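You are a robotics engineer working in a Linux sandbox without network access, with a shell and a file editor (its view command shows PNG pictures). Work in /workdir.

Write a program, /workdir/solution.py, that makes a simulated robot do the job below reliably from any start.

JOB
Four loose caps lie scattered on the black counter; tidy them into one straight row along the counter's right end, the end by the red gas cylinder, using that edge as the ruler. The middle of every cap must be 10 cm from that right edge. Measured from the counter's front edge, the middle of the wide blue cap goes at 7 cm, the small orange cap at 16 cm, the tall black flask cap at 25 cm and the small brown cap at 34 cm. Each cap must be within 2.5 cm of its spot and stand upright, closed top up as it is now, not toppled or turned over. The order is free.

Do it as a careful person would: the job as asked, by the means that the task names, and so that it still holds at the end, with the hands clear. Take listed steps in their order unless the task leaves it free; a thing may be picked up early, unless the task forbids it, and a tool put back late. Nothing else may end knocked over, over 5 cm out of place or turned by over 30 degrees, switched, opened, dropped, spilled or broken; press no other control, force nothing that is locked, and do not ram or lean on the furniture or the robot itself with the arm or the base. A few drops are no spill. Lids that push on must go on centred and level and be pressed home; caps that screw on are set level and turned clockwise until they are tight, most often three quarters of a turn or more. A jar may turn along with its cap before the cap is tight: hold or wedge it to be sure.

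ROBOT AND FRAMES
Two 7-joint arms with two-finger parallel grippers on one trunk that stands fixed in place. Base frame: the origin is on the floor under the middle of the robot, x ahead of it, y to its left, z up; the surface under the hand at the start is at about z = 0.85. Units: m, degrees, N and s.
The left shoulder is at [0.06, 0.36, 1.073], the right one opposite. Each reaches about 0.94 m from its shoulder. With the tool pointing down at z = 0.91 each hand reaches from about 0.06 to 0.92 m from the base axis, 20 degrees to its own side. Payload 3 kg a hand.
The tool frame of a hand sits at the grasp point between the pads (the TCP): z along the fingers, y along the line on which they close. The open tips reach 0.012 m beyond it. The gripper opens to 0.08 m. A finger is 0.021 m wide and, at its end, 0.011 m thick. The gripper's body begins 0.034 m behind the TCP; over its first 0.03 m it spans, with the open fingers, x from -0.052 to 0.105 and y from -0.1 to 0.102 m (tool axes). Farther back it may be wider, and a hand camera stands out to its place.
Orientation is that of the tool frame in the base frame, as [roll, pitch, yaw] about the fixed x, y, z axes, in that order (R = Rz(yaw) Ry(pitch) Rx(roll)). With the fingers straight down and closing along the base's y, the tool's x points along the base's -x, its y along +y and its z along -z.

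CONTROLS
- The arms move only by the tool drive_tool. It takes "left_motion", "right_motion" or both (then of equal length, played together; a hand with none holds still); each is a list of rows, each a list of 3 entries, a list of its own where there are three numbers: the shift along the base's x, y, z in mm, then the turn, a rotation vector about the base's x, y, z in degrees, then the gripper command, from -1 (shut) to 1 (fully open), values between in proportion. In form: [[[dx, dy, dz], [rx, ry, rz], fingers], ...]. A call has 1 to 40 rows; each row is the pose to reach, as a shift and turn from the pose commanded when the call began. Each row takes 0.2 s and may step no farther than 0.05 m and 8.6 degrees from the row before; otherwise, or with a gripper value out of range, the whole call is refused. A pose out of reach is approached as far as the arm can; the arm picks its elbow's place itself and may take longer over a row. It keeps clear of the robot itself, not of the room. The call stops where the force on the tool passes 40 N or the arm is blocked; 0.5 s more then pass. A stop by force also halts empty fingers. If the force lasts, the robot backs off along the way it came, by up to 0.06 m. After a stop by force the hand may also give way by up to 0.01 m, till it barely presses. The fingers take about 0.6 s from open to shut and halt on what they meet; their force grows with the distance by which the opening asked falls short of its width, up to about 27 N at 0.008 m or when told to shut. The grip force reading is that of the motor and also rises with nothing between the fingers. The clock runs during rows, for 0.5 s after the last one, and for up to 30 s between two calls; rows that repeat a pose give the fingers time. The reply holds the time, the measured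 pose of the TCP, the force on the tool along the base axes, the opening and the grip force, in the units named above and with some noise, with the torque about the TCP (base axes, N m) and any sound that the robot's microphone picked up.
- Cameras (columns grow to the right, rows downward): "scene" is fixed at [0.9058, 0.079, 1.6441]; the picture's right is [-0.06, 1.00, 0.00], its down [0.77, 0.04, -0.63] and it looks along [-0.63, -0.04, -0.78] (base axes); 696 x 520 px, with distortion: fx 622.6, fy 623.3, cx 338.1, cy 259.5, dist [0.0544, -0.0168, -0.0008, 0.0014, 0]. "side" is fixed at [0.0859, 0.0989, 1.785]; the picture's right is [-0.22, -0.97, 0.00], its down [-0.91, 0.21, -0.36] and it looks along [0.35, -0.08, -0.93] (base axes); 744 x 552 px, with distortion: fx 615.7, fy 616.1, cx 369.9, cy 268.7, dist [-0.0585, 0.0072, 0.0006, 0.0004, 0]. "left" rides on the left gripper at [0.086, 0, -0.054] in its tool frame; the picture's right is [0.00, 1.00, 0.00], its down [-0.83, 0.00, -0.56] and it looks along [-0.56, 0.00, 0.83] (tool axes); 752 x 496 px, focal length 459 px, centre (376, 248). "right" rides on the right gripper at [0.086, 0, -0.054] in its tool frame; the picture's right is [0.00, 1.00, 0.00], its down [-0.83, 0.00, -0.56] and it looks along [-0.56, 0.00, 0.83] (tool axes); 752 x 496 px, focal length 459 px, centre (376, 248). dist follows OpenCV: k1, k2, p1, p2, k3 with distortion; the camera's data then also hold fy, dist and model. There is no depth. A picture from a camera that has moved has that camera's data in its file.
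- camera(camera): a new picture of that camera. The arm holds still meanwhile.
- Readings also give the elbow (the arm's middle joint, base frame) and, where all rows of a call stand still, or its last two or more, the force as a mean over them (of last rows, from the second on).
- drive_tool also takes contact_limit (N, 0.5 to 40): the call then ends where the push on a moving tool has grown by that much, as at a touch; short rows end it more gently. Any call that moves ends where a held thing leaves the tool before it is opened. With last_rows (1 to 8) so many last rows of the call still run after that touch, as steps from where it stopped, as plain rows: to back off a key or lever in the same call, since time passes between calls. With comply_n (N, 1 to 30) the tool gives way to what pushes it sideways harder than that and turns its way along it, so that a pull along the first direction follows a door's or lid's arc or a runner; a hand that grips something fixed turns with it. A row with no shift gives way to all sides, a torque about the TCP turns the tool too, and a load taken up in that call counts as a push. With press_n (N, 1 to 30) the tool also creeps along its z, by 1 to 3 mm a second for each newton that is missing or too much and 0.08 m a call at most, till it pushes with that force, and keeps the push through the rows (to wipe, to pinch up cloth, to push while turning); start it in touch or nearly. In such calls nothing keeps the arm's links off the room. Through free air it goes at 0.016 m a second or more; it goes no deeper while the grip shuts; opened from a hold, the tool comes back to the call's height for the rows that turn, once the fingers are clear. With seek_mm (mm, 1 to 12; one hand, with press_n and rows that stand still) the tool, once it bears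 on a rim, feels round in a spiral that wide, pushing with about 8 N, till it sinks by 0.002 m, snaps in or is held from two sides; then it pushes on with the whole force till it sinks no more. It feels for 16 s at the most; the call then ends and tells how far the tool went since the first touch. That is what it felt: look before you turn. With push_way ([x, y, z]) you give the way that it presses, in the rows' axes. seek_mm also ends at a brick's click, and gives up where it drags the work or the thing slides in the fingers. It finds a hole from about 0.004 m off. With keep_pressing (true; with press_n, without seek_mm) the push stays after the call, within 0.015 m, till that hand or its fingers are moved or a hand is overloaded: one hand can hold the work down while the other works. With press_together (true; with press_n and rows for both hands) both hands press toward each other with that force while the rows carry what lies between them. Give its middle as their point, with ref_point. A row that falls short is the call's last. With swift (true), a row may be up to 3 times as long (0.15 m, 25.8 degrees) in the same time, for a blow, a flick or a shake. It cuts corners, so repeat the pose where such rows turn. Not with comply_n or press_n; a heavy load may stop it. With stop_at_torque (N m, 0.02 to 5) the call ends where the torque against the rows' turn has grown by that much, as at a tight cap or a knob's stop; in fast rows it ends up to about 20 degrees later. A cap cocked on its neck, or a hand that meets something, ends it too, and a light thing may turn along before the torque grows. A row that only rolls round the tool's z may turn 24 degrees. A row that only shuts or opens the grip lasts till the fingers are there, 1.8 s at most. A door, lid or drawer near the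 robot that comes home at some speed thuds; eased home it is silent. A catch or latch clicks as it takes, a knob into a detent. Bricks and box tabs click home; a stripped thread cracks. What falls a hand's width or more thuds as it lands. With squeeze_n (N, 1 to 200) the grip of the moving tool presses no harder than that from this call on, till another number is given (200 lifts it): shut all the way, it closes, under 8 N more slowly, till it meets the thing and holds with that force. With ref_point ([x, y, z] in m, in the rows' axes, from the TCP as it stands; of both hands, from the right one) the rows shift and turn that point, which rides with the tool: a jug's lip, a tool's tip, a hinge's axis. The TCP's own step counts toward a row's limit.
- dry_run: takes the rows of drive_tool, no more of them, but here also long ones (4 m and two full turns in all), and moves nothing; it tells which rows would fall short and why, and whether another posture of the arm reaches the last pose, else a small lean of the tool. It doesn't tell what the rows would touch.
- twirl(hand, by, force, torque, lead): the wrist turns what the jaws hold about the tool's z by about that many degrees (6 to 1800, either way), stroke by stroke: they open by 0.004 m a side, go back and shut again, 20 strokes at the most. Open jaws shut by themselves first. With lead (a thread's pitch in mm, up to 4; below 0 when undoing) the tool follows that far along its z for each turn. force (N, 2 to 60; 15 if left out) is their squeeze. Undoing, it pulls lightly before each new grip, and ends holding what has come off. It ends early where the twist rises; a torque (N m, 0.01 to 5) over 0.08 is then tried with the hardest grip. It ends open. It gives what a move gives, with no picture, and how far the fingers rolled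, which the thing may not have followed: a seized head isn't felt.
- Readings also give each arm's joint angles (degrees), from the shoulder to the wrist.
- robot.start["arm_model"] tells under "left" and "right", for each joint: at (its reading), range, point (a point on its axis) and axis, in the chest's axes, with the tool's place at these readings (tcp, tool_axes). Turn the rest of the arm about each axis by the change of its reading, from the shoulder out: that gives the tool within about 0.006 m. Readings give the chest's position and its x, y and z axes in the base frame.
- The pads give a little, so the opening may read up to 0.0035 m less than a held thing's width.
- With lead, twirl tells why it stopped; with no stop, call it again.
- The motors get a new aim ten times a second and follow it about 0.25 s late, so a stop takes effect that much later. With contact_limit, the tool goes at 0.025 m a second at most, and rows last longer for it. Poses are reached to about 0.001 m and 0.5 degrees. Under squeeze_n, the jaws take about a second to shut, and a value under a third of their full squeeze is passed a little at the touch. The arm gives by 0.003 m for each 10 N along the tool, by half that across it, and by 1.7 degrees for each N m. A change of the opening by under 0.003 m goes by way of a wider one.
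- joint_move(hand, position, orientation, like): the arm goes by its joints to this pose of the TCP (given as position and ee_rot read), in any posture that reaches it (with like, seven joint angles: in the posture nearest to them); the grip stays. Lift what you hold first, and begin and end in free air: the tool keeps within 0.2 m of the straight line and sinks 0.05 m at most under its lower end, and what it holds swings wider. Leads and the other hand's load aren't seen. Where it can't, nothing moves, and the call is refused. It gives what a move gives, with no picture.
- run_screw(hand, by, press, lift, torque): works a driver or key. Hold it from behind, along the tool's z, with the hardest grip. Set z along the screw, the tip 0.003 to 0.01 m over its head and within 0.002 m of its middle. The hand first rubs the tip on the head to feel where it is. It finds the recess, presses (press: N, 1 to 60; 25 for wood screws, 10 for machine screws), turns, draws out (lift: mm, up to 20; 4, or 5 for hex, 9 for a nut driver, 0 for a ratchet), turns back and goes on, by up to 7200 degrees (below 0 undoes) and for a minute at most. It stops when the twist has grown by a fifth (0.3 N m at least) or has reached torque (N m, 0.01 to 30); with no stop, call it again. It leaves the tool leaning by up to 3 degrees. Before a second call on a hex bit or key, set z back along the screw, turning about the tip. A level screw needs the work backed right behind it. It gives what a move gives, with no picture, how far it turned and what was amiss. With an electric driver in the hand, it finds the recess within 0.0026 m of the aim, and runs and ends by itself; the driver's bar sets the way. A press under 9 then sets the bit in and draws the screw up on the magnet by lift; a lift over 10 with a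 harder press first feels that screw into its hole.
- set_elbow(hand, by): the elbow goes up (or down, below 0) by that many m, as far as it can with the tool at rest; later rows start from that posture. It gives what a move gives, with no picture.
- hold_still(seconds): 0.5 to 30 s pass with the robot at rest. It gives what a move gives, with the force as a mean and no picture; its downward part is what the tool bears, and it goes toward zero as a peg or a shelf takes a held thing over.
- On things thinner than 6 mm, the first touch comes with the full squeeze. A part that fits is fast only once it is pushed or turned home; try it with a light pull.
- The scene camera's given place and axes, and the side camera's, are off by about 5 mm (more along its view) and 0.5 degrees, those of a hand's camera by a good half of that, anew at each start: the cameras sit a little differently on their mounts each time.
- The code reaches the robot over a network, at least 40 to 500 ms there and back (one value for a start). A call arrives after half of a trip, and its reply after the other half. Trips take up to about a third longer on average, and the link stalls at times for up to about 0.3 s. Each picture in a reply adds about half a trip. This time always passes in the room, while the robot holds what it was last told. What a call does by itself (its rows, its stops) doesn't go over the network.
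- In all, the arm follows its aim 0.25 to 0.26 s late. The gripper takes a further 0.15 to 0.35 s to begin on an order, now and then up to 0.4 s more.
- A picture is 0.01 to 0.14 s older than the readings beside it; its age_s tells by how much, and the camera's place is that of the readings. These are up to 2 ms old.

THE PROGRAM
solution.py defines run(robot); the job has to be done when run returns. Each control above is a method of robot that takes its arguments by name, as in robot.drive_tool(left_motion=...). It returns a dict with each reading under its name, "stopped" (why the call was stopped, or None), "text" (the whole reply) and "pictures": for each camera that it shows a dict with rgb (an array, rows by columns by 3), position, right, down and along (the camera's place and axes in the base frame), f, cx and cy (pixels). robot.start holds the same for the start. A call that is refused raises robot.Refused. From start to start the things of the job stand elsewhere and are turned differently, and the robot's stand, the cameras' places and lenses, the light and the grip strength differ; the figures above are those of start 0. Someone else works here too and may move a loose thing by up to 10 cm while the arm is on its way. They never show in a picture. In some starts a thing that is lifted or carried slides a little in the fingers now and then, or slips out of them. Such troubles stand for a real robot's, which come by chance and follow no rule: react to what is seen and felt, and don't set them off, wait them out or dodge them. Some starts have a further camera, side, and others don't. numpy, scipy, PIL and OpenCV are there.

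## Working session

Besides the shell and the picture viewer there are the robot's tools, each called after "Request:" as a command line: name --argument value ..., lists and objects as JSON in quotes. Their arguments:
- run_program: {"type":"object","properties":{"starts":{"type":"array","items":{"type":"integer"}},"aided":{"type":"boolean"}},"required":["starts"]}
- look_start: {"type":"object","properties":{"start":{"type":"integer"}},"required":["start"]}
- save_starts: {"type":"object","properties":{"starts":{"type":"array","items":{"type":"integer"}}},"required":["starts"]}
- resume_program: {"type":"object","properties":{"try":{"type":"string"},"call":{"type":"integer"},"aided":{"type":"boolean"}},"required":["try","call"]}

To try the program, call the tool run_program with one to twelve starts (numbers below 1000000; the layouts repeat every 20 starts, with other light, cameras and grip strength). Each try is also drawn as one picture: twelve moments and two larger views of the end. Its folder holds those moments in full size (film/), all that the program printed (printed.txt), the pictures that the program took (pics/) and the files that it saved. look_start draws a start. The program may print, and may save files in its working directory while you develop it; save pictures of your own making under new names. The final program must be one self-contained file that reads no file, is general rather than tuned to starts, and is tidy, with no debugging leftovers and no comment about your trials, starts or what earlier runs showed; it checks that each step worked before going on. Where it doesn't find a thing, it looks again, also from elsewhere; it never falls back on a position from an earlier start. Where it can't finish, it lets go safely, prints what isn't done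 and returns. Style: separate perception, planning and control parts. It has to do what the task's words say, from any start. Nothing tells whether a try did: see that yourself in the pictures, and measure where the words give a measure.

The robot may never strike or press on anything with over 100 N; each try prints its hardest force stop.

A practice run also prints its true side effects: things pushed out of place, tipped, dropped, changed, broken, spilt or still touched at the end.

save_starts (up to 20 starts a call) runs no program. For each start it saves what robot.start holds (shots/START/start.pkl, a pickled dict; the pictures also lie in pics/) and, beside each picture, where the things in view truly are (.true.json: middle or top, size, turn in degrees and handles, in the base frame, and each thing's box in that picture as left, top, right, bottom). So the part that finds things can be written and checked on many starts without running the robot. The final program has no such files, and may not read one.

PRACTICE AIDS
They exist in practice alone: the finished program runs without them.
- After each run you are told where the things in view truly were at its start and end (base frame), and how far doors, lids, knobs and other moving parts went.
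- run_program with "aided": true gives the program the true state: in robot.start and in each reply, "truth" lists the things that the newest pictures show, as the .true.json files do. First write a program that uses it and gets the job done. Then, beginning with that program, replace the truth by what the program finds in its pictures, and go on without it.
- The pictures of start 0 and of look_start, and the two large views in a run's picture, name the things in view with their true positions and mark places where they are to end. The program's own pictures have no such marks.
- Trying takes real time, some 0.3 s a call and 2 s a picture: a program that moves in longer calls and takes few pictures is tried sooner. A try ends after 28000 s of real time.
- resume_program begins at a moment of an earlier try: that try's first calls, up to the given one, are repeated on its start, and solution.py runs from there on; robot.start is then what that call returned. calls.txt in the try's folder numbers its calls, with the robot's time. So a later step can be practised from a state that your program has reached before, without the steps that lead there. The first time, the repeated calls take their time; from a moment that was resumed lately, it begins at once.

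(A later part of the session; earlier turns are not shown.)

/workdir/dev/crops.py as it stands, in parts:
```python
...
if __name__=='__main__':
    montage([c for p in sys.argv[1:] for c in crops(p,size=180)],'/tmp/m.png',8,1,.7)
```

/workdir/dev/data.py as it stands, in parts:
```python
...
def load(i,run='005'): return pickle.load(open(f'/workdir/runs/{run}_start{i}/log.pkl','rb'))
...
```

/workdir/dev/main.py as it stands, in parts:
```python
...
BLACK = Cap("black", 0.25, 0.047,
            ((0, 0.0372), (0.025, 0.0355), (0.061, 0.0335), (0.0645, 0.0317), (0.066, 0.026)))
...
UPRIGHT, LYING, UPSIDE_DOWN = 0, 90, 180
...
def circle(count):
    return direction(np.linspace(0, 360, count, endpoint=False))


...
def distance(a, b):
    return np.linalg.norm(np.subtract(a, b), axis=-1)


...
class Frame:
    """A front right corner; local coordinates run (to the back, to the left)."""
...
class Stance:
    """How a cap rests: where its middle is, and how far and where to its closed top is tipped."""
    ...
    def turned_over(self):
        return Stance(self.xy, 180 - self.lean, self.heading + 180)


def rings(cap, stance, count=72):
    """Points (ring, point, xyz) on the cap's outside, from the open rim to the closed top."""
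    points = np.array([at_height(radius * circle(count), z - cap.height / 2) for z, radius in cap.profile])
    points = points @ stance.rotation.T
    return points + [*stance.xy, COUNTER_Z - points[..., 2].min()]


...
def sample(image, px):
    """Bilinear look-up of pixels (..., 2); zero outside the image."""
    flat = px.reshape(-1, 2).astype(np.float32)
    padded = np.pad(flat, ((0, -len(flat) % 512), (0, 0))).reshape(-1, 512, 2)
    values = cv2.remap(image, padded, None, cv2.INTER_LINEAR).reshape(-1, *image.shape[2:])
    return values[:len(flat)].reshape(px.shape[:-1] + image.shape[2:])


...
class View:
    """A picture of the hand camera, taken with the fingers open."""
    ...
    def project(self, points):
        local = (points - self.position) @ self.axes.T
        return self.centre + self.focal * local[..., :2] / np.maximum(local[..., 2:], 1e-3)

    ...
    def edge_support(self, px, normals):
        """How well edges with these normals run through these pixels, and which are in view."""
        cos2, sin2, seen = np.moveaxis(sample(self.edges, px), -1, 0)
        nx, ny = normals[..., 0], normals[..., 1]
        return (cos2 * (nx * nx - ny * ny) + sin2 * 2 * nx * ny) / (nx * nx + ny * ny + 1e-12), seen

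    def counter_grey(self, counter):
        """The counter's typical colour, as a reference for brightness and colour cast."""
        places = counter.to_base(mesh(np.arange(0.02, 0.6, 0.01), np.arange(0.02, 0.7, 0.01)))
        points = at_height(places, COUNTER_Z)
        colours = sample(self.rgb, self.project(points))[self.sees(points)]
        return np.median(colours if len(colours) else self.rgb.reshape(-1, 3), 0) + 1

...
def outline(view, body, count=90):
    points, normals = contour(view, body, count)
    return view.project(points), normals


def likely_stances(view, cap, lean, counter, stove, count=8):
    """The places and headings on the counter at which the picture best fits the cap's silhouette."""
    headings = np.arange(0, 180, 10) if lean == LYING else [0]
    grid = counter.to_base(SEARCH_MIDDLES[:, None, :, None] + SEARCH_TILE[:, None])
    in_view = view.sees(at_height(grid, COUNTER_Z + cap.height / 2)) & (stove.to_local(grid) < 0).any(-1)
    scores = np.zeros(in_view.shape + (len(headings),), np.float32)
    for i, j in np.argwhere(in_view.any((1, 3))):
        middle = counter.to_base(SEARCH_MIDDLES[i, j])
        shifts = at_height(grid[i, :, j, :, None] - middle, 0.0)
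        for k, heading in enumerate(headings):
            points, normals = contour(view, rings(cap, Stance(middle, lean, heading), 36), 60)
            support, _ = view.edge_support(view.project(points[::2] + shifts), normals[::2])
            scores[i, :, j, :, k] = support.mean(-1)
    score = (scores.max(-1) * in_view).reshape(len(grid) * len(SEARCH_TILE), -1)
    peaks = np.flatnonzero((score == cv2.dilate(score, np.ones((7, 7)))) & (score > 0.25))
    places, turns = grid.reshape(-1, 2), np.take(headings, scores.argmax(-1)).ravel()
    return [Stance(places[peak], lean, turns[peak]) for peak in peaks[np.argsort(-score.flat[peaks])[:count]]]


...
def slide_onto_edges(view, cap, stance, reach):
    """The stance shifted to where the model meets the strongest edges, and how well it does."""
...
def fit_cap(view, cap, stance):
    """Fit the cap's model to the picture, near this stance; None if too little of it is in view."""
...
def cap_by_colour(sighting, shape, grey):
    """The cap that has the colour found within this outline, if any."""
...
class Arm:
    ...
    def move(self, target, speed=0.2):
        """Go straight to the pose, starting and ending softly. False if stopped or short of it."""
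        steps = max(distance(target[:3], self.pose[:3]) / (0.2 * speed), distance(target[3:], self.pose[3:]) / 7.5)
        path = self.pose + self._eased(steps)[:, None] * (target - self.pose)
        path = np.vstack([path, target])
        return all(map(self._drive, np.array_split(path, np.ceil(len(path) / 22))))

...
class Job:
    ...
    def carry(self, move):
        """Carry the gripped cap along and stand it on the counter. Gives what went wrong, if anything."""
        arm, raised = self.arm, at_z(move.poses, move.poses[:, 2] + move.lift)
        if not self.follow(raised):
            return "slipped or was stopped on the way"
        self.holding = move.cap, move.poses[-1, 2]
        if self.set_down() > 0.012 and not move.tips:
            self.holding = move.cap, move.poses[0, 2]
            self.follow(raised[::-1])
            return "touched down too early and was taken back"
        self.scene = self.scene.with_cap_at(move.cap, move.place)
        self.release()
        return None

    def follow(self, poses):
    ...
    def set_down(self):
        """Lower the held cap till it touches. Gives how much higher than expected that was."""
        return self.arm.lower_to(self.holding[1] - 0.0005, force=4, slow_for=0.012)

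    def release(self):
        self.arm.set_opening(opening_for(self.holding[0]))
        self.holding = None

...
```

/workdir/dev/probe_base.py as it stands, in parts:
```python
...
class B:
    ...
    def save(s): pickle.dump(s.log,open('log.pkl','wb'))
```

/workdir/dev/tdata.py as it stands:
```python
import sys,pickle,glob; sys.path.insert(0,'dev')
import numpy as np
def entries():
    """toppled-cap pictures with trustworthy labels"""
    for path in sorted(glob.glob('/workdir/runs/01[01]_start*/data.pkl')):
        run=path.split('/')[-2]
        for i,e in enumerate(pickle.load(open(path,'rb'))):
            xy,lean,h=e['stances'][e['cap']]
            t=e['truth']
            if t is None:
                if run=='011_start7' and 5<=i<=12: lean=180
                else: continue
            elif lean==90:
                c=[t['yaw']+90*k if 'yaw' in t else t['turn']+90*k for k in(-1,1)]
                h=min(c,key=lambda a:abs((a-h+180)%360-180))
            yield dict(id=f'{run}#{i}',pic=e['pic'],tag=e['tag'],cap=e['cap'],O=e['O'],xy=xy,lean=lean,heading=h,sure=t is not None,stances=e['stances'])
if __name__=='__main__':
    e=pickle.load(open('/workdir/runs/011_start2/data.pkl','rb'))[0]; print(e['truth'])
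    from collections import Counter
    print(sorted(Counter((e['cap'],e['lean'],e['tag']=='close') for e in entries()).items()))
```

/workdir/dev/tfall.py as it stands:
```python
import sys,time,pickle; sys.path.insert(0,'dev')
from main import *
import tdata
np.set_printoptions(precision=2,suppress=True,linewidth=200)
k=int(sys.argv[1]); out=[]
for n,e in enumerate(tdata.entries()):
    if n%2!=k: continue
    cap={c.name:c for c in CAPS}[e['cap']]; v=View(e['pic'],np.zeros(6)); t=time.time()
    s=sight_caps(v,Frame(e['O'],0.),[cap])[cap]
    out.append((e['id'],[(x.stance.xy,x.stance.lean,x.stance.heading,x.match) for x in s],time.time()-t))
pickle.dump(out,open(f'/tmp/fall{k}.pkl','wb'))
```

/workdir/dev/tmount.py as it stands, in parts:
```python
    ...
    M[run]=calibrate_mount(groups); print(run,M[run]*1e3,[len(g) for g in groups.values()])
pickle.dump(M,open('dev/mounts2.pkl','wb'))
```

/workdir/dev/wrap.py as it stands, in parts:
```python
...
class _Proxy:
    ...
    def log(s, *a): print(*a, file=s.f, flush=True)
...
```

View /workdir/runs/014_start15/film.png

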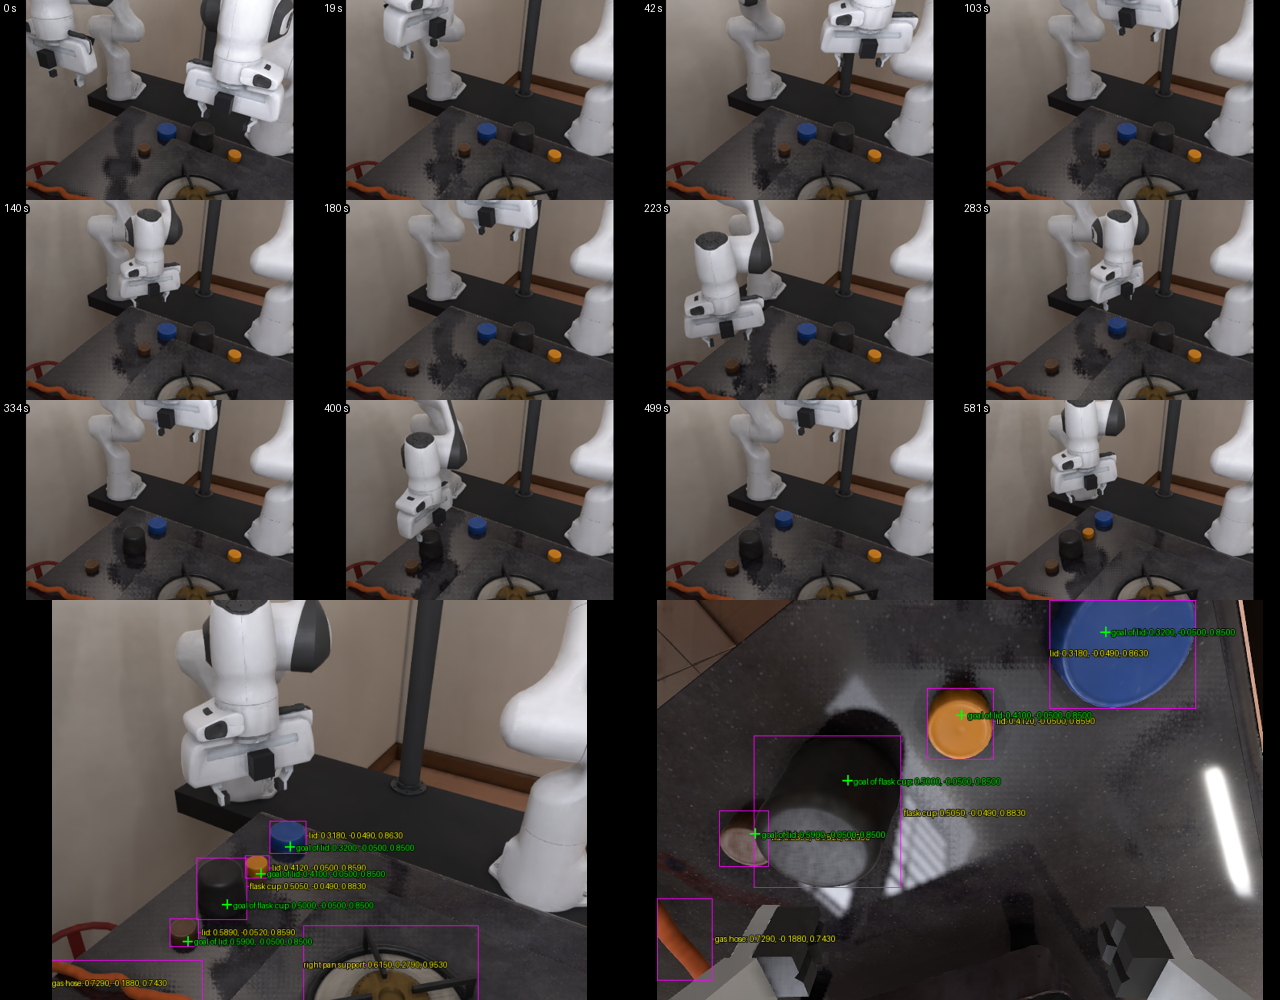

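```bash
cd /workdir && sed -i 's/sight_caps(v,Frame(e\[.O.\],0.),\[cap\])/sight_caps(v,Frame(e["O"],0.),Frame(e["O"]+[.187,.28],-2.),[cap])/' dev/tfall.py && (timeout 560 python dev/tfall.py 0 & timeout 560 python dev/tfall.py 1; wait) && python dev/tfall2.py
```

```text
time 7.492413771261862
010_start0#2 brown 180 view2 good 0.72 bad 0.70 (90, array([0., 2.]))
010_start0#4 brown 180 view0 good 0.87 bad 0.86 (90, array([-1.,  2.]))
010_start0#11 brown 0 view0 good 0.88 bad 0.86 (90, array([1., 1.]))
010_start0#13 brown 0 view0 good 0.82 bad 0.77 (90, array([-6.,  2.]))
010_start0#27 black 90 view0 good 0.65 bad 0.65 (90, array([391.,  -7.]))
010_start0#29 black 90 view2 good 0.66 bad 0.00 None
010_start0#30 black 90 close good 0.00 bad 0.00 None
010_start0#31 black 90 close good 0.55 bad 0.00 None
011_start2#7 blue 180 view2 good 0.86 bad 0.84 (90, array([10.,  6.]))
011_start2#16 black 90 view0 good 0.61 bad 0.58 (90, array([106., 242.]))
011_start2#17 black 90 view1 good 0.00 bad 0.60 (90, array([172., 284.]))
011_start2#21 black 90 view0 good 0.61 bad 0.67 (90, array([188., 240.]))
011_start2#22 black 90 view1 good 0.00 bad 0.56 (90, array([115., 269.]))
011_start2#26 black 0 view0 good 0.52 bad 0.67 (90, array([146., 230.]))
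011_start2#27 black 0 close good 0.60 bad 0.00 None
011_start3#10 blue 90 close good 0.67 bad 0.53 (0, array([21., -1.]))
011_start3#15 black 0 view0 good 0.71 bad 0.66 (90, array([181., 225.]))
011_start3#16 black 90 view0 good 0.00 bad 0.66 (90, array([ 55., 224.]))
011_start3#17 black 90 view1 good 0.00 bad 0.59 (90, array([ 11., 397.]))
011_start3#18 black 90 view2 good 0.00 bad 0.71 (90, array([-3., 10.]))
011_start3#19 black 90 close good 0.58 bad 0.00 None
011_start3#20 black 90 close good 0.00 bad 0.00 None
011_start3#21 black 0 view0 good 0.68 bad 0.65 (90, array([142., 233.]))
011_start3#22 black 0 view1 good 0.00 bad 0.56 (90, array([ 19., 410.]))
011_start4#16 black 90 view0 good 0.57 bad 0.00 None
011_start4#17 black 90 view1 good 0.00 bad 0.59 (90, array([ 22., 403.]))
011_start4#18 black 90 view2 good 0.00 bad 0.59 (90, array([-5.,  5.]))
011_start4#20 black 90 close good 0.00 bad 0.00 None
011_start4#21 black 0 view0 good 0.00 bad 0.00 None
011_start4#22 black 0 view1 good 0.00 bad 0.64 (90, array([ 30., 417.]))
011_start6#4 brown 0 view0 good 0.78 bad 0.78 (90, array([-8.,  4.]))
011_start6#7 orange 180 view1 good 0.00 bad 0.00 None
011_start7#22 black 90 view0 good 0.00 bad 0.68 (90, array([120., 228.]))
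011_start7#23 black 90 view1 good 0.00 bad 0.65 (90, array([ 15., 404.]))
011_start7#25 black 90 close good 0.56 bad 0.00 None
011_start7#26 black 90 close good 0.00 bad 0.00 None
011_start7#28 black 0 view1 good 0.00 bad 0.56 (90, array([ 19., 408.]))
011_start8#4 brown 0 view0 good 0.87 bad 0.84 (90, array([-3.,  4.]))
011_start8#7 orange 90 view1 good 0.00 bad 0.00 None
011_start8#13 orange 180 view2 good 0.96 bad 0.91 (90, array([-5., -3.]))
('black', 0, False) 14 match min 0.00 med 0.71 | bad max 0.67 | err med 2.6 max 5.8 | head max 0
('black', 0, True) 4 match min 0.60 med 0.75 | bad max 0.00 | err med 3.3 max 5.0 | head max 0
('black', 90, False) 18 match min 0.00 med 0.28 | bad max 0.71 | err med 4.0 max 7.7 | head max 8
('black', 90, True) 12 match min 0.00 med 0.57 | bad max 0.00 | err med 3.5 max 8.3 | head max 6
('blue', 0, False) 10 match min 0.93 med 0.95 | bad max 0.50 | err med 2.4 max 4.1 | head max 0
('blue', 0, True) 5 match min 0.76 med 0.84 | bad max 0.00 | err med 2.1 max 3.5 | head max 0
('blue', 90, False) 22 match min 0.89 med 0.93 | bad max 0.62 | err med 2.4 max 5.5 | head max 2
('blue', 90, True) 20 match min 0.67 med 0.88 | bad max 0.53 | err med 2.2 max 5.0 | head max 5
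('blue', 180, False) 14 match min 0.84 med 0.92 | bad max 0.84 | err med 1.7 max 4.9 | head max 0
('blue', 180, True) 8 match min 0.88 med 0.90 | bad max 0.59 | err med 2.7 max 3.6 | head max 0
('brown', 0, False) 18 match min 0.72 med 0.85 | bad max 0.86 | err med 3.8 max 6.2 | head max 0
('brown', 0, True) 5 match min 0.78 med 0.80 | bad max 0.65 | err med 3.2 max 4.0 | head max 0
('brown', 90, False) 1 match min 0.79 med 0.79 | bad max 0.60 | err med 1.8 max 1.8 | head max 1
('brown', 90, True) 2 match min 0.83 med 0.88 | bad max 0.63 | err med 2.8 max 3.2 | head max 0
('brown', 180, False) 6 match min 0.72 med 0.82 | bad max 0.86 | err med 3.5 max 5.3 | head max 0
('brown', 180, True) 2 match min 0.76 med 0.80 | bad max 0.65 | err med 3.4 max 3.5 | head max 0
('orange', 0, False) 8 match min 0.96 med 0.97 | bad max 0.88 | err med 4.3 max 5.2 | head max 0
('orange', 0, True) 4 match min 0.89 med 0.94 | bad max 0.71 | err med 4.1 max 4.8 | head max 0
('orange', 90, False) 15 match min 0.00 med 0.94 | bad max 0.73 | err med 4.1 max 7.1 | head max 1
('orange', 90, True) 14 match min 0.83 med 0.93 | bad max 0.74 | err med 3.7 max 5.0 | head max 7
('orange', 180, False) 12 match min 0.00 med 0.95 | bad max 0.91 | err med 3.6 max 8.6 | head max 0
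('orange', 180, True) 4 match min 0.90 med 0.92 | bad max 0.73 | err med 3.3 max 5.0 | head max 0
```

```bash
cd /workdir && cat > dev/tblack.py <<'EOF'
import sys,pickle; sys.path.insert(0,'dev')
from main import *
import tdata
from PIL import Image
tiles=[]
for e in tdata.entries():
    if e['cap']!='black' or e['lean']!=90: continue
    v=View(e['pic'],np.zeros(6)); st=Stance(e['xy'],90,e['heading'])
    s=fit_cap(v,BLACK,st)
    px,n=outline(v,rings(BLACK,s.stance if s else st)); sup,seen=v.edge_support(px,n)
    c=px.mean(0); r=np.abs(px-c).max()*1.35; k=100/r
    M=np.array([[k,0,100-k*c[0]],[0,k,100-k*c[1]]])
    im=cv2.warpAffine(e['pic']['rgb'],M,(200,200),flags=cv2.INTER_CUBIC); im=np.clip(im*1.6,0,255).astype(np.uint8)
    for p,u in zip(px,sup): cv2.circle(im,tuple(int(x) for x in (p-c)*k+100),1,(0,255,0) if u>.5 else (255,0,0),-1)
    col=cap_by_colour(s,BLACK,v.counter_grey(Frame(e['O'],0.))) if s else None
    cv2.putText(im,'%s %s %.2f %s'%(e['id'][-6:],e['tag'][-2:],s.match if s else -1,col and col.name),(2,12),0,.42,(255,255,0))
    tiles.append(im)
while len(tiles)%8: tiles.append(tiles[0]*0)
Image.fromarray(np.vstack([np.hstack(tiles[i:i+8]) for i in range(0,len(tiles),8)])).save('/tmp/m.png')
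EOF
python dev/tblack.py
```

```text
(no output)
```

View /tmp/m.png

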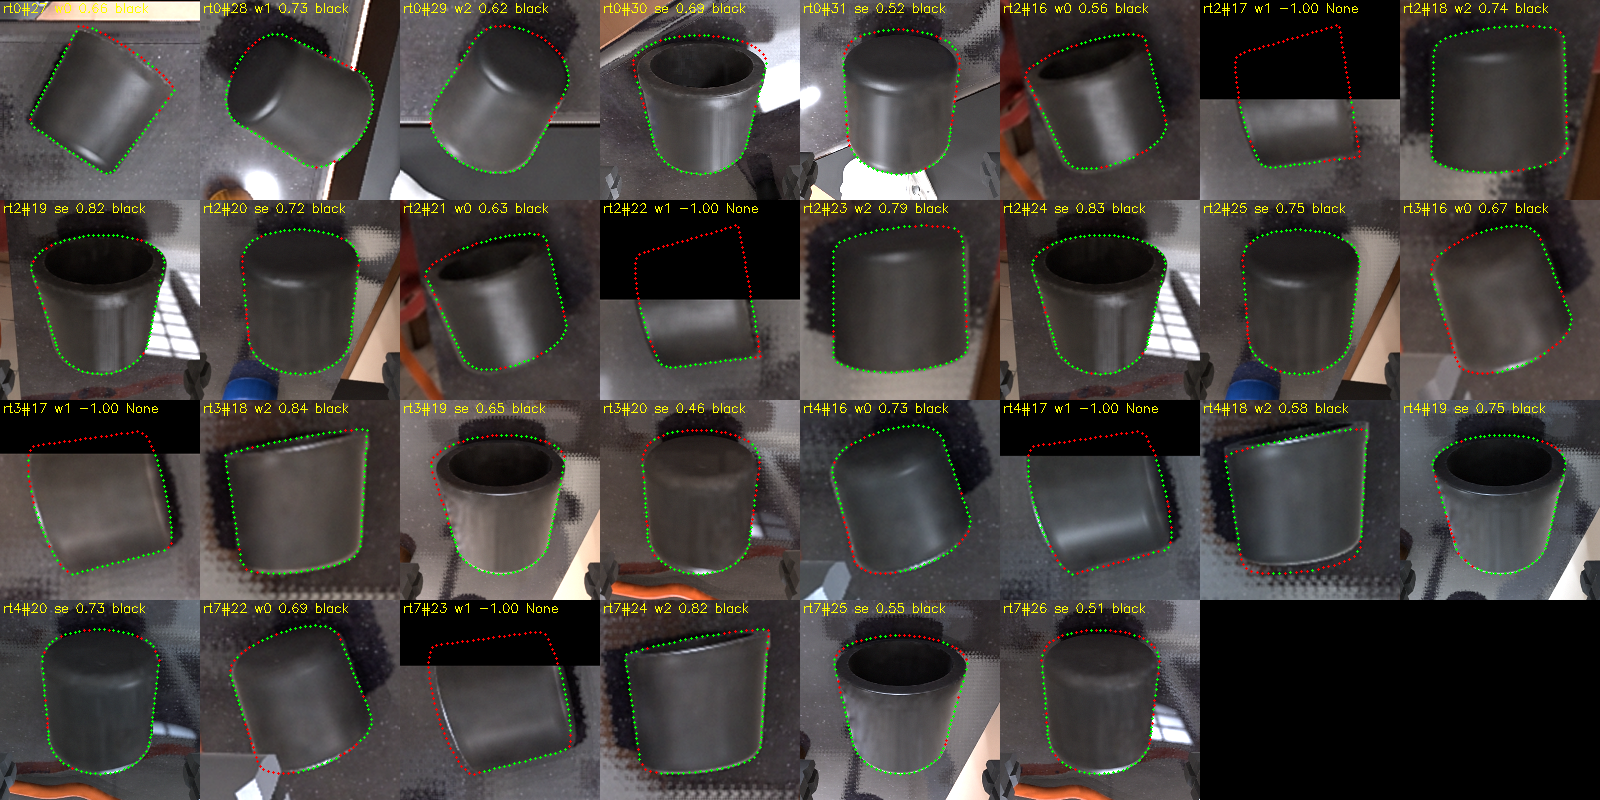

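```bash
cd /workdir && grep -h "truth" runs/013_start[59]/trace.txt | grep -o "(\[[^]]*0.886\], [0-9.]*, [0-9]*)" | sort | uniq -c | head; cat > dev/tblack2.py <<'EOF'
import sys,pickle,time; sys.path.insert(0,'dev')
import main
from main import *
import tdata
M=pickle.load(open('dev/mounts2.pkl','rb'))
print(list(M)[:3])
E=[e for e in tdata.entries() if e['cap']=='black' and e['lean']==90]
V=[View(e['pic'],M.get(e['id'].split('#')[0],np.zeros(6))) for e in E]
orig=main.rings
for extra in (0,2,3.5):
    main.rings=lambda cap,st,count=72: orig(cap,replace(st,lean=st.lean+extra),count)
    r=[]
    for e,v in zip(E,V):
        s=main.fit_cap(v,BLACK,Stance(e['xy'],90,e['heading']))
        if s: r.append((s.match,distance(s.stance.xy,e['xy'])*1e3,abs((s.stance.heading-e['heading']+180)%360-180)))
    r=np.array(r); print(extra,np.percentile(r[:,0],[0,10,50,90]).round(2),np.percentile(r[:,1],[50,90,100]).round(1),(r[:,2]>90).sum())
EOF
python dev/tblack2.py
```

```text
     14 ([0.499, -0.122, 0.886], 0.066, 90)
      3 ([0.52, -0.169, 0.886], 0.066, 90)
      4 ([0.533, -0.152, 0.886], 0.066, 90)
     13 ([0.597, -0.104, 0.886], 0.066, 90)
['010_start0', '011_start10', '011_start2']
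0 [0.46 0.6  0.72 0.81] [1.8 3.2 4.2] 0
2 [0.51 0.56 0.71 0.82] [1.7 3.4 4.4] 1
3.5 [0.51 0.56 0.68 0.75] [1.7 4.3 4.9] 0
```

```bash
cd /workdir && cat > dev/tblack3.py <<'EOF'
import sys,pickle,time; sys.path.insert(0,'dev')
import main
from main import *
import tdata
M=pickle.load(open('dev/mounts2.pkl','rb'))
E=[e for e in tdata.entries() if e['cap']=='black' and e['lean']==90][int(sys.argv[1])::2]
for e in E:
    v=View(e['pic'],M.get(e['id'].split('#')[0],np.zeros(6))); true=Stance(e['xy'],90,e['heading'])
    s0=fit_cap(v,BLACK,true)
    if not s0: continue
    c=Frame(e['O'],0.); st=Frame(e['O']+[.187,.28],-2.); t=time.time()
    L=likely_stances(v,BLACK,LYING,c,st); F=[fit_cap(v,BLACK,x) for x in L]
    near=[(i,round(distance(x.xy,true.xy)*1e3),round((x.heading-true.heading+90)%180-90),round(f.match,2) if f else 0,round((f.stance.heading-true.heading+180)%360-180) if f else 0) for i,(x,f) in enumerate(zip(L,F)) if distance(x.xy,true.xy)<.02]
    bad=max([f.match for f in F if f and distance(f.stance.xy,true.xy)>.02 and cap_by_colour(f,BLACK,v.counter_grey(c)) is BLACK],default=0)
    print(e['id'],e['tag'],'true %.2f'%s0.match,[tuple(map(float,n)) for n in near],'bad %.2f'%bad,'%.1fs'%(time.time()-t))
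EOF
run(){ (python dev/tblack3.py 0 >/tmp/a0 & python dev/tblack3.py 1 > /tmp/a1; wait); sort /tmp/a0 /tmp/a1; }; run; echo; sed -i 's/    headings = np.arange(0, 180, 10) if lean == LYING else \[0\]/    headings = np.arange(0, 360 if cap is BLACK else 180, 10) if lean == LYING else [0]/' dev/main.py; run
```

```text
010_start0#27 view0 true 0.65 [(0.0, 1.0, -89.0, 0.63, 87.0)] bad 0.32 5.3s
010_start0#28 view1 true 0.72 [(0.0, 4.0, 1.0, 0.65, 173.0)] bad 0.50 5.0s
010_start0#29 view2 true 0.63 [(0.0, 4.0, 1.0, 0.61, 2.0)] bad 0.44 5.5s
010_start0#30 close true 0.69 [(0.0, 6.0, -9.0, 0.64, -2.0), (3.0, 15.0, 11.0, 0.16, 11.0)] bad 0.40 2.6s
010_start0#31 close true 0.50 [(0.0, 6.0, 1.0, 0.62, 174.0)] bad 0.27 2.4s
011_start2#16 view0 true 0.59 [(0.0, 4.0, 0.0, 0.63, 5.0)] bad 0.55 5.7s
011_start2#18 view2 true 0.74 [(0.0, 1.0, 0.0, 0.76, 0.0), (2.0, 18.0, -10.0, 0.45, 173.0), (3.0, 15.0, 0.0, 0.38, 174.0)] bad 0.38 4.7s
011_start2#19 close true 0.83 [(0.0, 2.0, 0.0, 0.83, 0.0), (2.0, 19.0, -70.0, 0.42, -63.0), (7.0, 19.0, -50.0, 0.28, -44.0)] bad 0.55 2.5s
011_start2#20 close true 0.74 [(0.0, 1.0, 0.0, 0.72, -1.0)] bad 0.46 3.0s
011_start2#21 view0 true 0.66 [(0.0, 2.0, 0.0, 0.64, -1.0)] bad 0.54 5.0s
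011_start2#23 view2 true 0.80 [(0.0, 1.0, 0.0, 0.8, 0.0)] bad 0.44 4.4s
011_start2#24 close true 0.82 [(0.0, 1.0, 0.0, 0.82, 1.0), (1.0, 19.0, 30.0, 0.23, 31.0)] bad 0.36 2.7s
011_start2#25 close true 0.74 [(0.0, 3.0, 0.0, 0.74, -2.0)] bad 0.35 3.0s
011_start3#16 view0 true 0.66 [(1.0, 7.0, 0.0, 0.6, -173.0), (7.0, 15.0, 20.0, 0.33, -171.0)] bad 0.42 6.4s
011_start3#18 view2 true 0.85 [(0.0, 7.0, 0.0, 0.6, 174.0)] bad 0.31 5.2s
011_start3#19 close true 0.64 [(0.0, 10.0, -10.0, 0.58, -1.0), (3.0, 14.0, 70.0, 0.28, -113.0)] bad 0.35 3.7s
011_start3#20 close true 0.46 [(0.0, 6.0, 0.0, 0.54, 175.0), (1.0, 19.0, -60.0, 0.3, -49.0)] bad 0.36 2.8s
011_start4#16 view0 true 0.75 [(1.0, 6.0, 10.0, 0.64, -177.0)] bad 0.30 5.9s
011_start4#18 view2 true 0.72 [(0.0, 6.0, 80.0, 0.56, 79.0)] bad 0.49 4.5s
011_start4#19 close true 0.69 [(0.0, 10.0, -10.0, 0.6, 174.0)] bad 0.32 2.5s
011_start4#20 close true 0.60 [(0.0, 7.0, -10.0, 0.55, -3.0), (3.0, 14.0, 10.0, 0.36, -1.0)] bad 0.38 3.4s
011_start7#22 view0 true 0.76 [(0.0, 5.0, 0.0, 0.76, -1.0)] bad 0.43 4.8s
011_start7#24 view2 true 0.77 [(0.0, 5.0, 0.0, 0.81, 2.0), (2.0, 19.0, -90.0, 0.48, -88.0)] bad 0.44 6.0s
011_start7#25 close true 0.79 [(0.0, 14.0, 0.0, 0.41, -173.0)] bad 0.32 4.0s
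011_start7#26 close true 0.77 [(0.0, 5.0, -10.0, 0.52, 175.0)] bad 0.38 3.6s

010_start0#27 view0 true 0.65 [(0.0, 1.0, 1.0, 0.65, -1.0)] bad 0.43 10.5s
010_start0#28 view1 true 0.72 [(0.0, 3.0, 1.0, 0.7, 2.0), (2.0, 16.0, -39.0, 0.38, -33.0)] bad 0.47 12.6s
010_start0#29 view2 true 0.63 [(0.0, 2.0, 1.0, 0.62, 2.0)] bad 0.38 8.8s
010_start0#30 close true 0.69 [(0.0, 6.0, 1.0, 0.67, 2.0)] bad 0.32 6.0s
010_start0#31 close true 0.50 [(0.0, 6.0, 1.0, 0.62, 174.0)] bad 0.27 3.9s
011_start2#16 view0 true 0.59 [(0.0, 4.0, 0.0, 0.63, 5.0)] bad 0.51 10.3s
011_start2#18 view2 true 0.74 [(0.0, 1.0, 0.0, 0.76, 0.0), (2.0, 18.0, -10.0, 0.45, 173.0), (3.0, 15.0, 0.0, 0.38, 174.0)] bad 0.46 9.0s
011_start2#19 close true 0.83 [(0.0, 2.0, 0.0, 0.83, 0.0), (4.0, 19.0, -70.0, 0.42, -63.0), (7.0, 19.0, -50.0, 0.28, -44.0)] bad 0.46 3.8s
011_start2#20 close true 0.74 [(0.0, 1.0, 0.0, 0.72, -1.0), (3.0, 18.0, -50.0, 0.22, -56.0)] bad 0.46 4.1s
011_start2#21 view0 true 0.66 [(0.0, 2.0, 0.0, 0.64, -1.0)] bad 0.55 9.2s
011_start2#23 view2 true 0.80 [(0.0, 1.0, 0.0, 0.8, 0.0)] bad 0.44 8.9s
011_start2#24 close true 0.82 [(0.0, 1.0, 0.0, 0.82, 1.0), (4.0, 19.0, 30.0, 0.23, 31.0)] bad 0.43 4.0s
011_start2#25 close true 0.74 [(0.0, 3.0, 0.0, 0.74, -2.0)] bad 0.34 3.8s
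011_start3#16 view0 true 0.66 [(1.0, 3.0, 0.0, 0.67, 1.0)] bad 0.43 9.7s
011_start3#18 view2 true 0.85 [(0.0, 1.0, 0.0, 0.85, 1.0)] bad 0.38 7.2s
011_start3#19 close true 0.64 [(0.0, 3.0, 0.0, 0.64, 2.0)] bad 0.35 5.2s
011_start3#20 close true 0.46 [(0.0, 6.0, 0.0, 0.45, -2.0), (1.0, 6.0, 0.0, 0.54, 175.0)] bad 0.36 4.8s
011_start4#16 view0 true 0.75 [(1.0, 1.0, -10.0, 0.75, -1.0)] bad 0.35 8.3s
011_start4#18 view2 true 0.72 [(0.0, 1.0, 0.0, 0.71, 1.0)] bad 0.49 8.0s
011_start4#19 close true 0.69 [(0.0, 1.0, 0.0, 0.68, 1.0)] bad 0.32 4.5s
011_start4#20 close true 0.60 [(0.0, 1.0, 0.0, 0.6, 4.0), (1.0, 17.0, 0.0, 0.34, 0.0)] bad 0.36 3.7s
011_start7#22 view0 true 0.76 [(0.0, 5.0, 0.0, 0.76, -1.0)] bad 0.43 9.8s
011_start7#24 view2 true 0.77 [(0.0, 2.0, 0.0, 0.76, -1.0)] bad 0.50 8.5s
011_start7#25 close true 0.79 [(0.0, 3.0, 0.0, 0.76, 0.0), (1.0, 19.0, -20.0, 0.29, 166.0)] bad 0.29 4.3s
011_start7#26 close true 0.77 [(0.0, 2.0, 0.0, 0.77, 2.0)] bad 0.38 4.1s
```

```bash
cd /workdir && python - <<'EOF'
s=open('dev/main.py').read()
a='''    headings = np.arange(0, 360 if cap is BLACK else 180, 10) if lean == LYING else [0]
'''
assert a in s
s=s.replace(a,'''    headings = [0] if lean != LYING else range(0, 360, 15) if cap is BLACK else range(0, 180, 10)  # black tapers
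''')
open('dev/main.py','w').write(s)
EOF
(python dev/tblack3.py 0 >/tmp/a0 & python dev/tblack3.py 1 > /tmp/a1; wait); sort /tmp/a0 /tmp/a1 | cut -c1-90
cat > dev/tblack4.py <<'EOF'
import sys,pickle,time; sys.path.insert(0,'dev')
from main import *
import tdata
M=pickle.load(open('dev/mounts2.pkl','rb')); cap=BLACK
for e in tdata.entries():
    if e['cap']!='black' or e['lean']!=90: continue
    view=View(e['pic'],M.get(e['id'].split('#')[0],np.zeros(6))); true=Stance(e['xy'],90,e['heading'])
    out=[]
    for st in (true,true.turned_over()):
        st,_=slide_onto_edges(view,cap,st,.007)
        body = rings(cap, st, 36); ends = body[[0, -1]].mean(1); toward_camera = view.position - ends.mean(0)
        facing = (ends[1] - ends[0]) @ toward_camera / cap.height / np.linalg.norm(toward_camera)
        def tone(radii):
            points = ends[int(facing > 0)] + radii[:, None, None] * (body[0] - ends[0]) / cap.radius
            return np.log(sample(view.rgb, view.project(points)).max(-1) + 10)
        rim, middle = tone(np.linspace(0.875, 0.975, 5) * cap.radius), tone(np.linspace(0.3, 0.85, 16) * cap.profile[-1][1])
        out+=[facing,np.median(rim.max(0) - np.median(middle, 0)),np.ptp(np.percentile(middle, [10, 90]))]
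    if abs(facing)>.25: print(e['id'],e['tag'],'closed' if out[0]>0 else 'OPEN',np.round(out,2))
EOF
python dev/tblack4.py
```

```text
010_start0#27 view0 true 0.65 [(0.0, 1.0, 1.0, 0.65, -1.0)] bad 0.43 9.6s
010_start0#28 view1 true 0.72 [(0.0, 3.0, 1.0, 0.7, 2.0)] bad 0.50 8.9s
010_start0#29 view2 true 0.63 [(0.0, 2.0, 1.0, 0.62, 2.0)] bad 0.38 6.7s
010_start0#30 close true 0.69 [(0.0, 6.0, 1.0, 0.67, 2.0)] bad 0.36 4.1s
010_start0#31 close true 0.50 [(0.0, 6.0, 1.0, 0.62, 174.0)] bad 0.30 3.6s
011_start2#16 view0 true 0.59 [(0.0, 4.0, 5.0, 0.63, 5.0), (3.0, 16.0, -55.0, 0.46, -64.0)
011_start2#18 view2 true 0.74 [(0.0, 2.0, 5.0, 0.74, -1.0), (3.0, 18.0, -10.0, 0.45, 173.0
011_start2#19 close true 0.83 [(0.0, 2.0, 5.0, 0.82, 0.0), (3.0, 19.0, -70.0, 0.42, -63.0)
011_start2#20 close true 0.74 [(0.0, 3.0, 5.0, 0.72, -1.0)] bad 0.46 4.4s
011_start2#21 view0 true 0.66 [(0.0, 1.0, 5.0, 0.64, -1.0)] bad 0.55 9.6s
011_start2#23 view2 true 0.80 [(0.0, 4.0, 5.0, 0.8, 0.0)] bad 0.44 8.1s
011_start2#24 close true 0.82 [(0.0, 2.0, 5.0, 0.84, 0.0), (2.0, 20.0, -85.0, 0.14, -90.0)
011_start2#25 close true 0.74 [(0.0, 3.0, 5.0, 0.74, -2.0), (5.0, 19.0, -10.0, 0.26, -2.0)
011_start3#16 view0 true 0.66 [(1.0, 7.0, 5.0, 0.6, -173.0)] bad 0.42 10.2s
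011_start3#18 view2 true 0.85 [(0.0, 10.0, 80.0, 0.71, -97.0)] bad 0.49 9.3s
011_start3#19 close true 0.64 [(0.0, 1.0, 5.0, 0.64, 1.0), (2.0, 15.0, 5.0, 0.24, -175.0)]
011_start3#20 close true 0.46 [(0.0, 9.0, 5.0, 0.54, -174.0)] bad 0.36 4.0s
011_start4#16 view0 true 0.75 [(0.0, 7.0, 5.0, 0.63, -174.0)] bad 0.45 9.2s
011_start4#18 view2 true 0.72 [(0.0, 4.0, 5.0, 0.75, 1.0)] bad 0.48 7.7s
011_start4#19 close true 0.69 [(0.0, 10.0, -10.0, 0.6, 174.0)] bad 0.32 4.3s
011_start4#20 close true 0.60 [(0.0, 1.0, 5.0, 0.67, -1.0)] bad 0.43 4.0s
011_start7#22 view0 true 0.76 [(0.0, 5.0, 5.0, 0.74, 0.0)] bad 0.43 8.6s
011_start7#24 view2 true 0.77 [(0.0, 2.0, 5.0, 0.81, 2.0)] bad 0.52 8.1s
011_start7#25 close true 0.79 [(0.0, 3.0, 5.0, 0.77, 0.0), (1.0, 14.0, -10.0, 0.46, 174.0)
011_start7#26 close true 0.77 [(0.0, 2.0, 5.0, 0.77, 2.0), (7.0, 20.0, 5.0, 0.02, 178.0)] 
010_start0#28 view1 closed [ 0.53  0.19  0.19 -0.54  0.2   0.13]
010_start0#29 view2 closed [ 0.61  0.26  0.17 -0.62  0.29  0.1 ]
010_start0#30 close OPEN [-0.58  0.34  0.32  0.59  0.36  0.36]
010_start0#31 close closed [ 0.6   0.45  0.17 -0.63  0.48  0.07]
011_start2#16 view0 OPEN [-0.33  0.31  0.34  0.32  0.25  0.44]
011_start2#18 view2 closed [ 0.27  0.01  0.06 -0.27 -0.    0.07]
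011_start2#19 close OPEN [-0.6   0.44  0.32  0.57  0.3   0.44]
011_start2#20 close closed [ 0.6   0.38  0.1  -0.61  0.2   0.11]
011_start2#21 view0 OPEN [-0.34  0.23  0.3   0.33  0.29  0.46]
011_start2#23 view2 closed [ 0.26 -0.01  0.06 -0.27  0.03  0.07]
011_start2#24 close OPEN [-0.6   0.36  0.4   0.57  0.22  0.45]
011_start2#25 close closed [ 0.59  0.27  0.09 -0.61  0.14  0.11]
011_start3#16 view0 closed [ 0.43  0.14  0.3  -0.44  0.02  0.29]
011_start3#19 close OPEN [-0.58  0.56  0.5   0.57  0.47  0.55]
011_start3#20 close closed [ 0.59  0.38  0.28 -0.62  0.21  0.21]
011_start4#16 view0 closed [ 0.43  0.19  0.26 -0.44 -0.01  0.34]
011_start4#19 close OPEN [-0.6   0.55  0.42  0.57  0.22  0.48]
011_start4#20 close closed [ 0.6   0.42  0.16 -0.61  0.27  0.12]
011_start7#22 view0 closed [ 0.43  0.08  0.25 -0.43  0.03  0.32]
011_start7#25 close OPEN [-0.59  0.52  0.31  0.57  0.47  0.41]
011_start7#26 close closed [ 0.59  0.36  0.2  -0.62  0.21  0.21]
```

```bash
cd /workdir && python - <<'EOF'
s=open('dev/main.py').read()
def rep(a,b):
    global s
    assert s.count(a)==1,a
    s=s.replace(a,b)
rep('''    headings = [0] if lean != LYING else range(0, 360, 15) if cap is BLACK else range(0, 180, 10)  # black tapers
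''','''    headings = range(0, 360 if cap is BLACK else 180, 10) if lean == LYING else [0]  # only the black one tapers
''')
rep('''        if self.set_down() > 0.012 and not move.tips:
            self.holding = move.cap, move.poses[0, 2]
''','''        too_early = self.set_down() > 0.012 and not move.tips
        if too_early and arm.holds_something:
            self.holding = move.cap, move.poses[0, 2]
''')
rep('''        self.release()
        return None
''','''        self.release()
        return "slipped on the way down" if too_early else None
''')
open('dev/main.py','w').write(s)
EOF
sed -i "s/^KINDS=.*/KINDS=['lying','lying','upside']; KS=[0,1,2,2,3]/" dev/exp_prepare.py && cat dev/main.py dev/wrap.py dev/exp_prepare.py > solution.py
```

```text
(no output)
```

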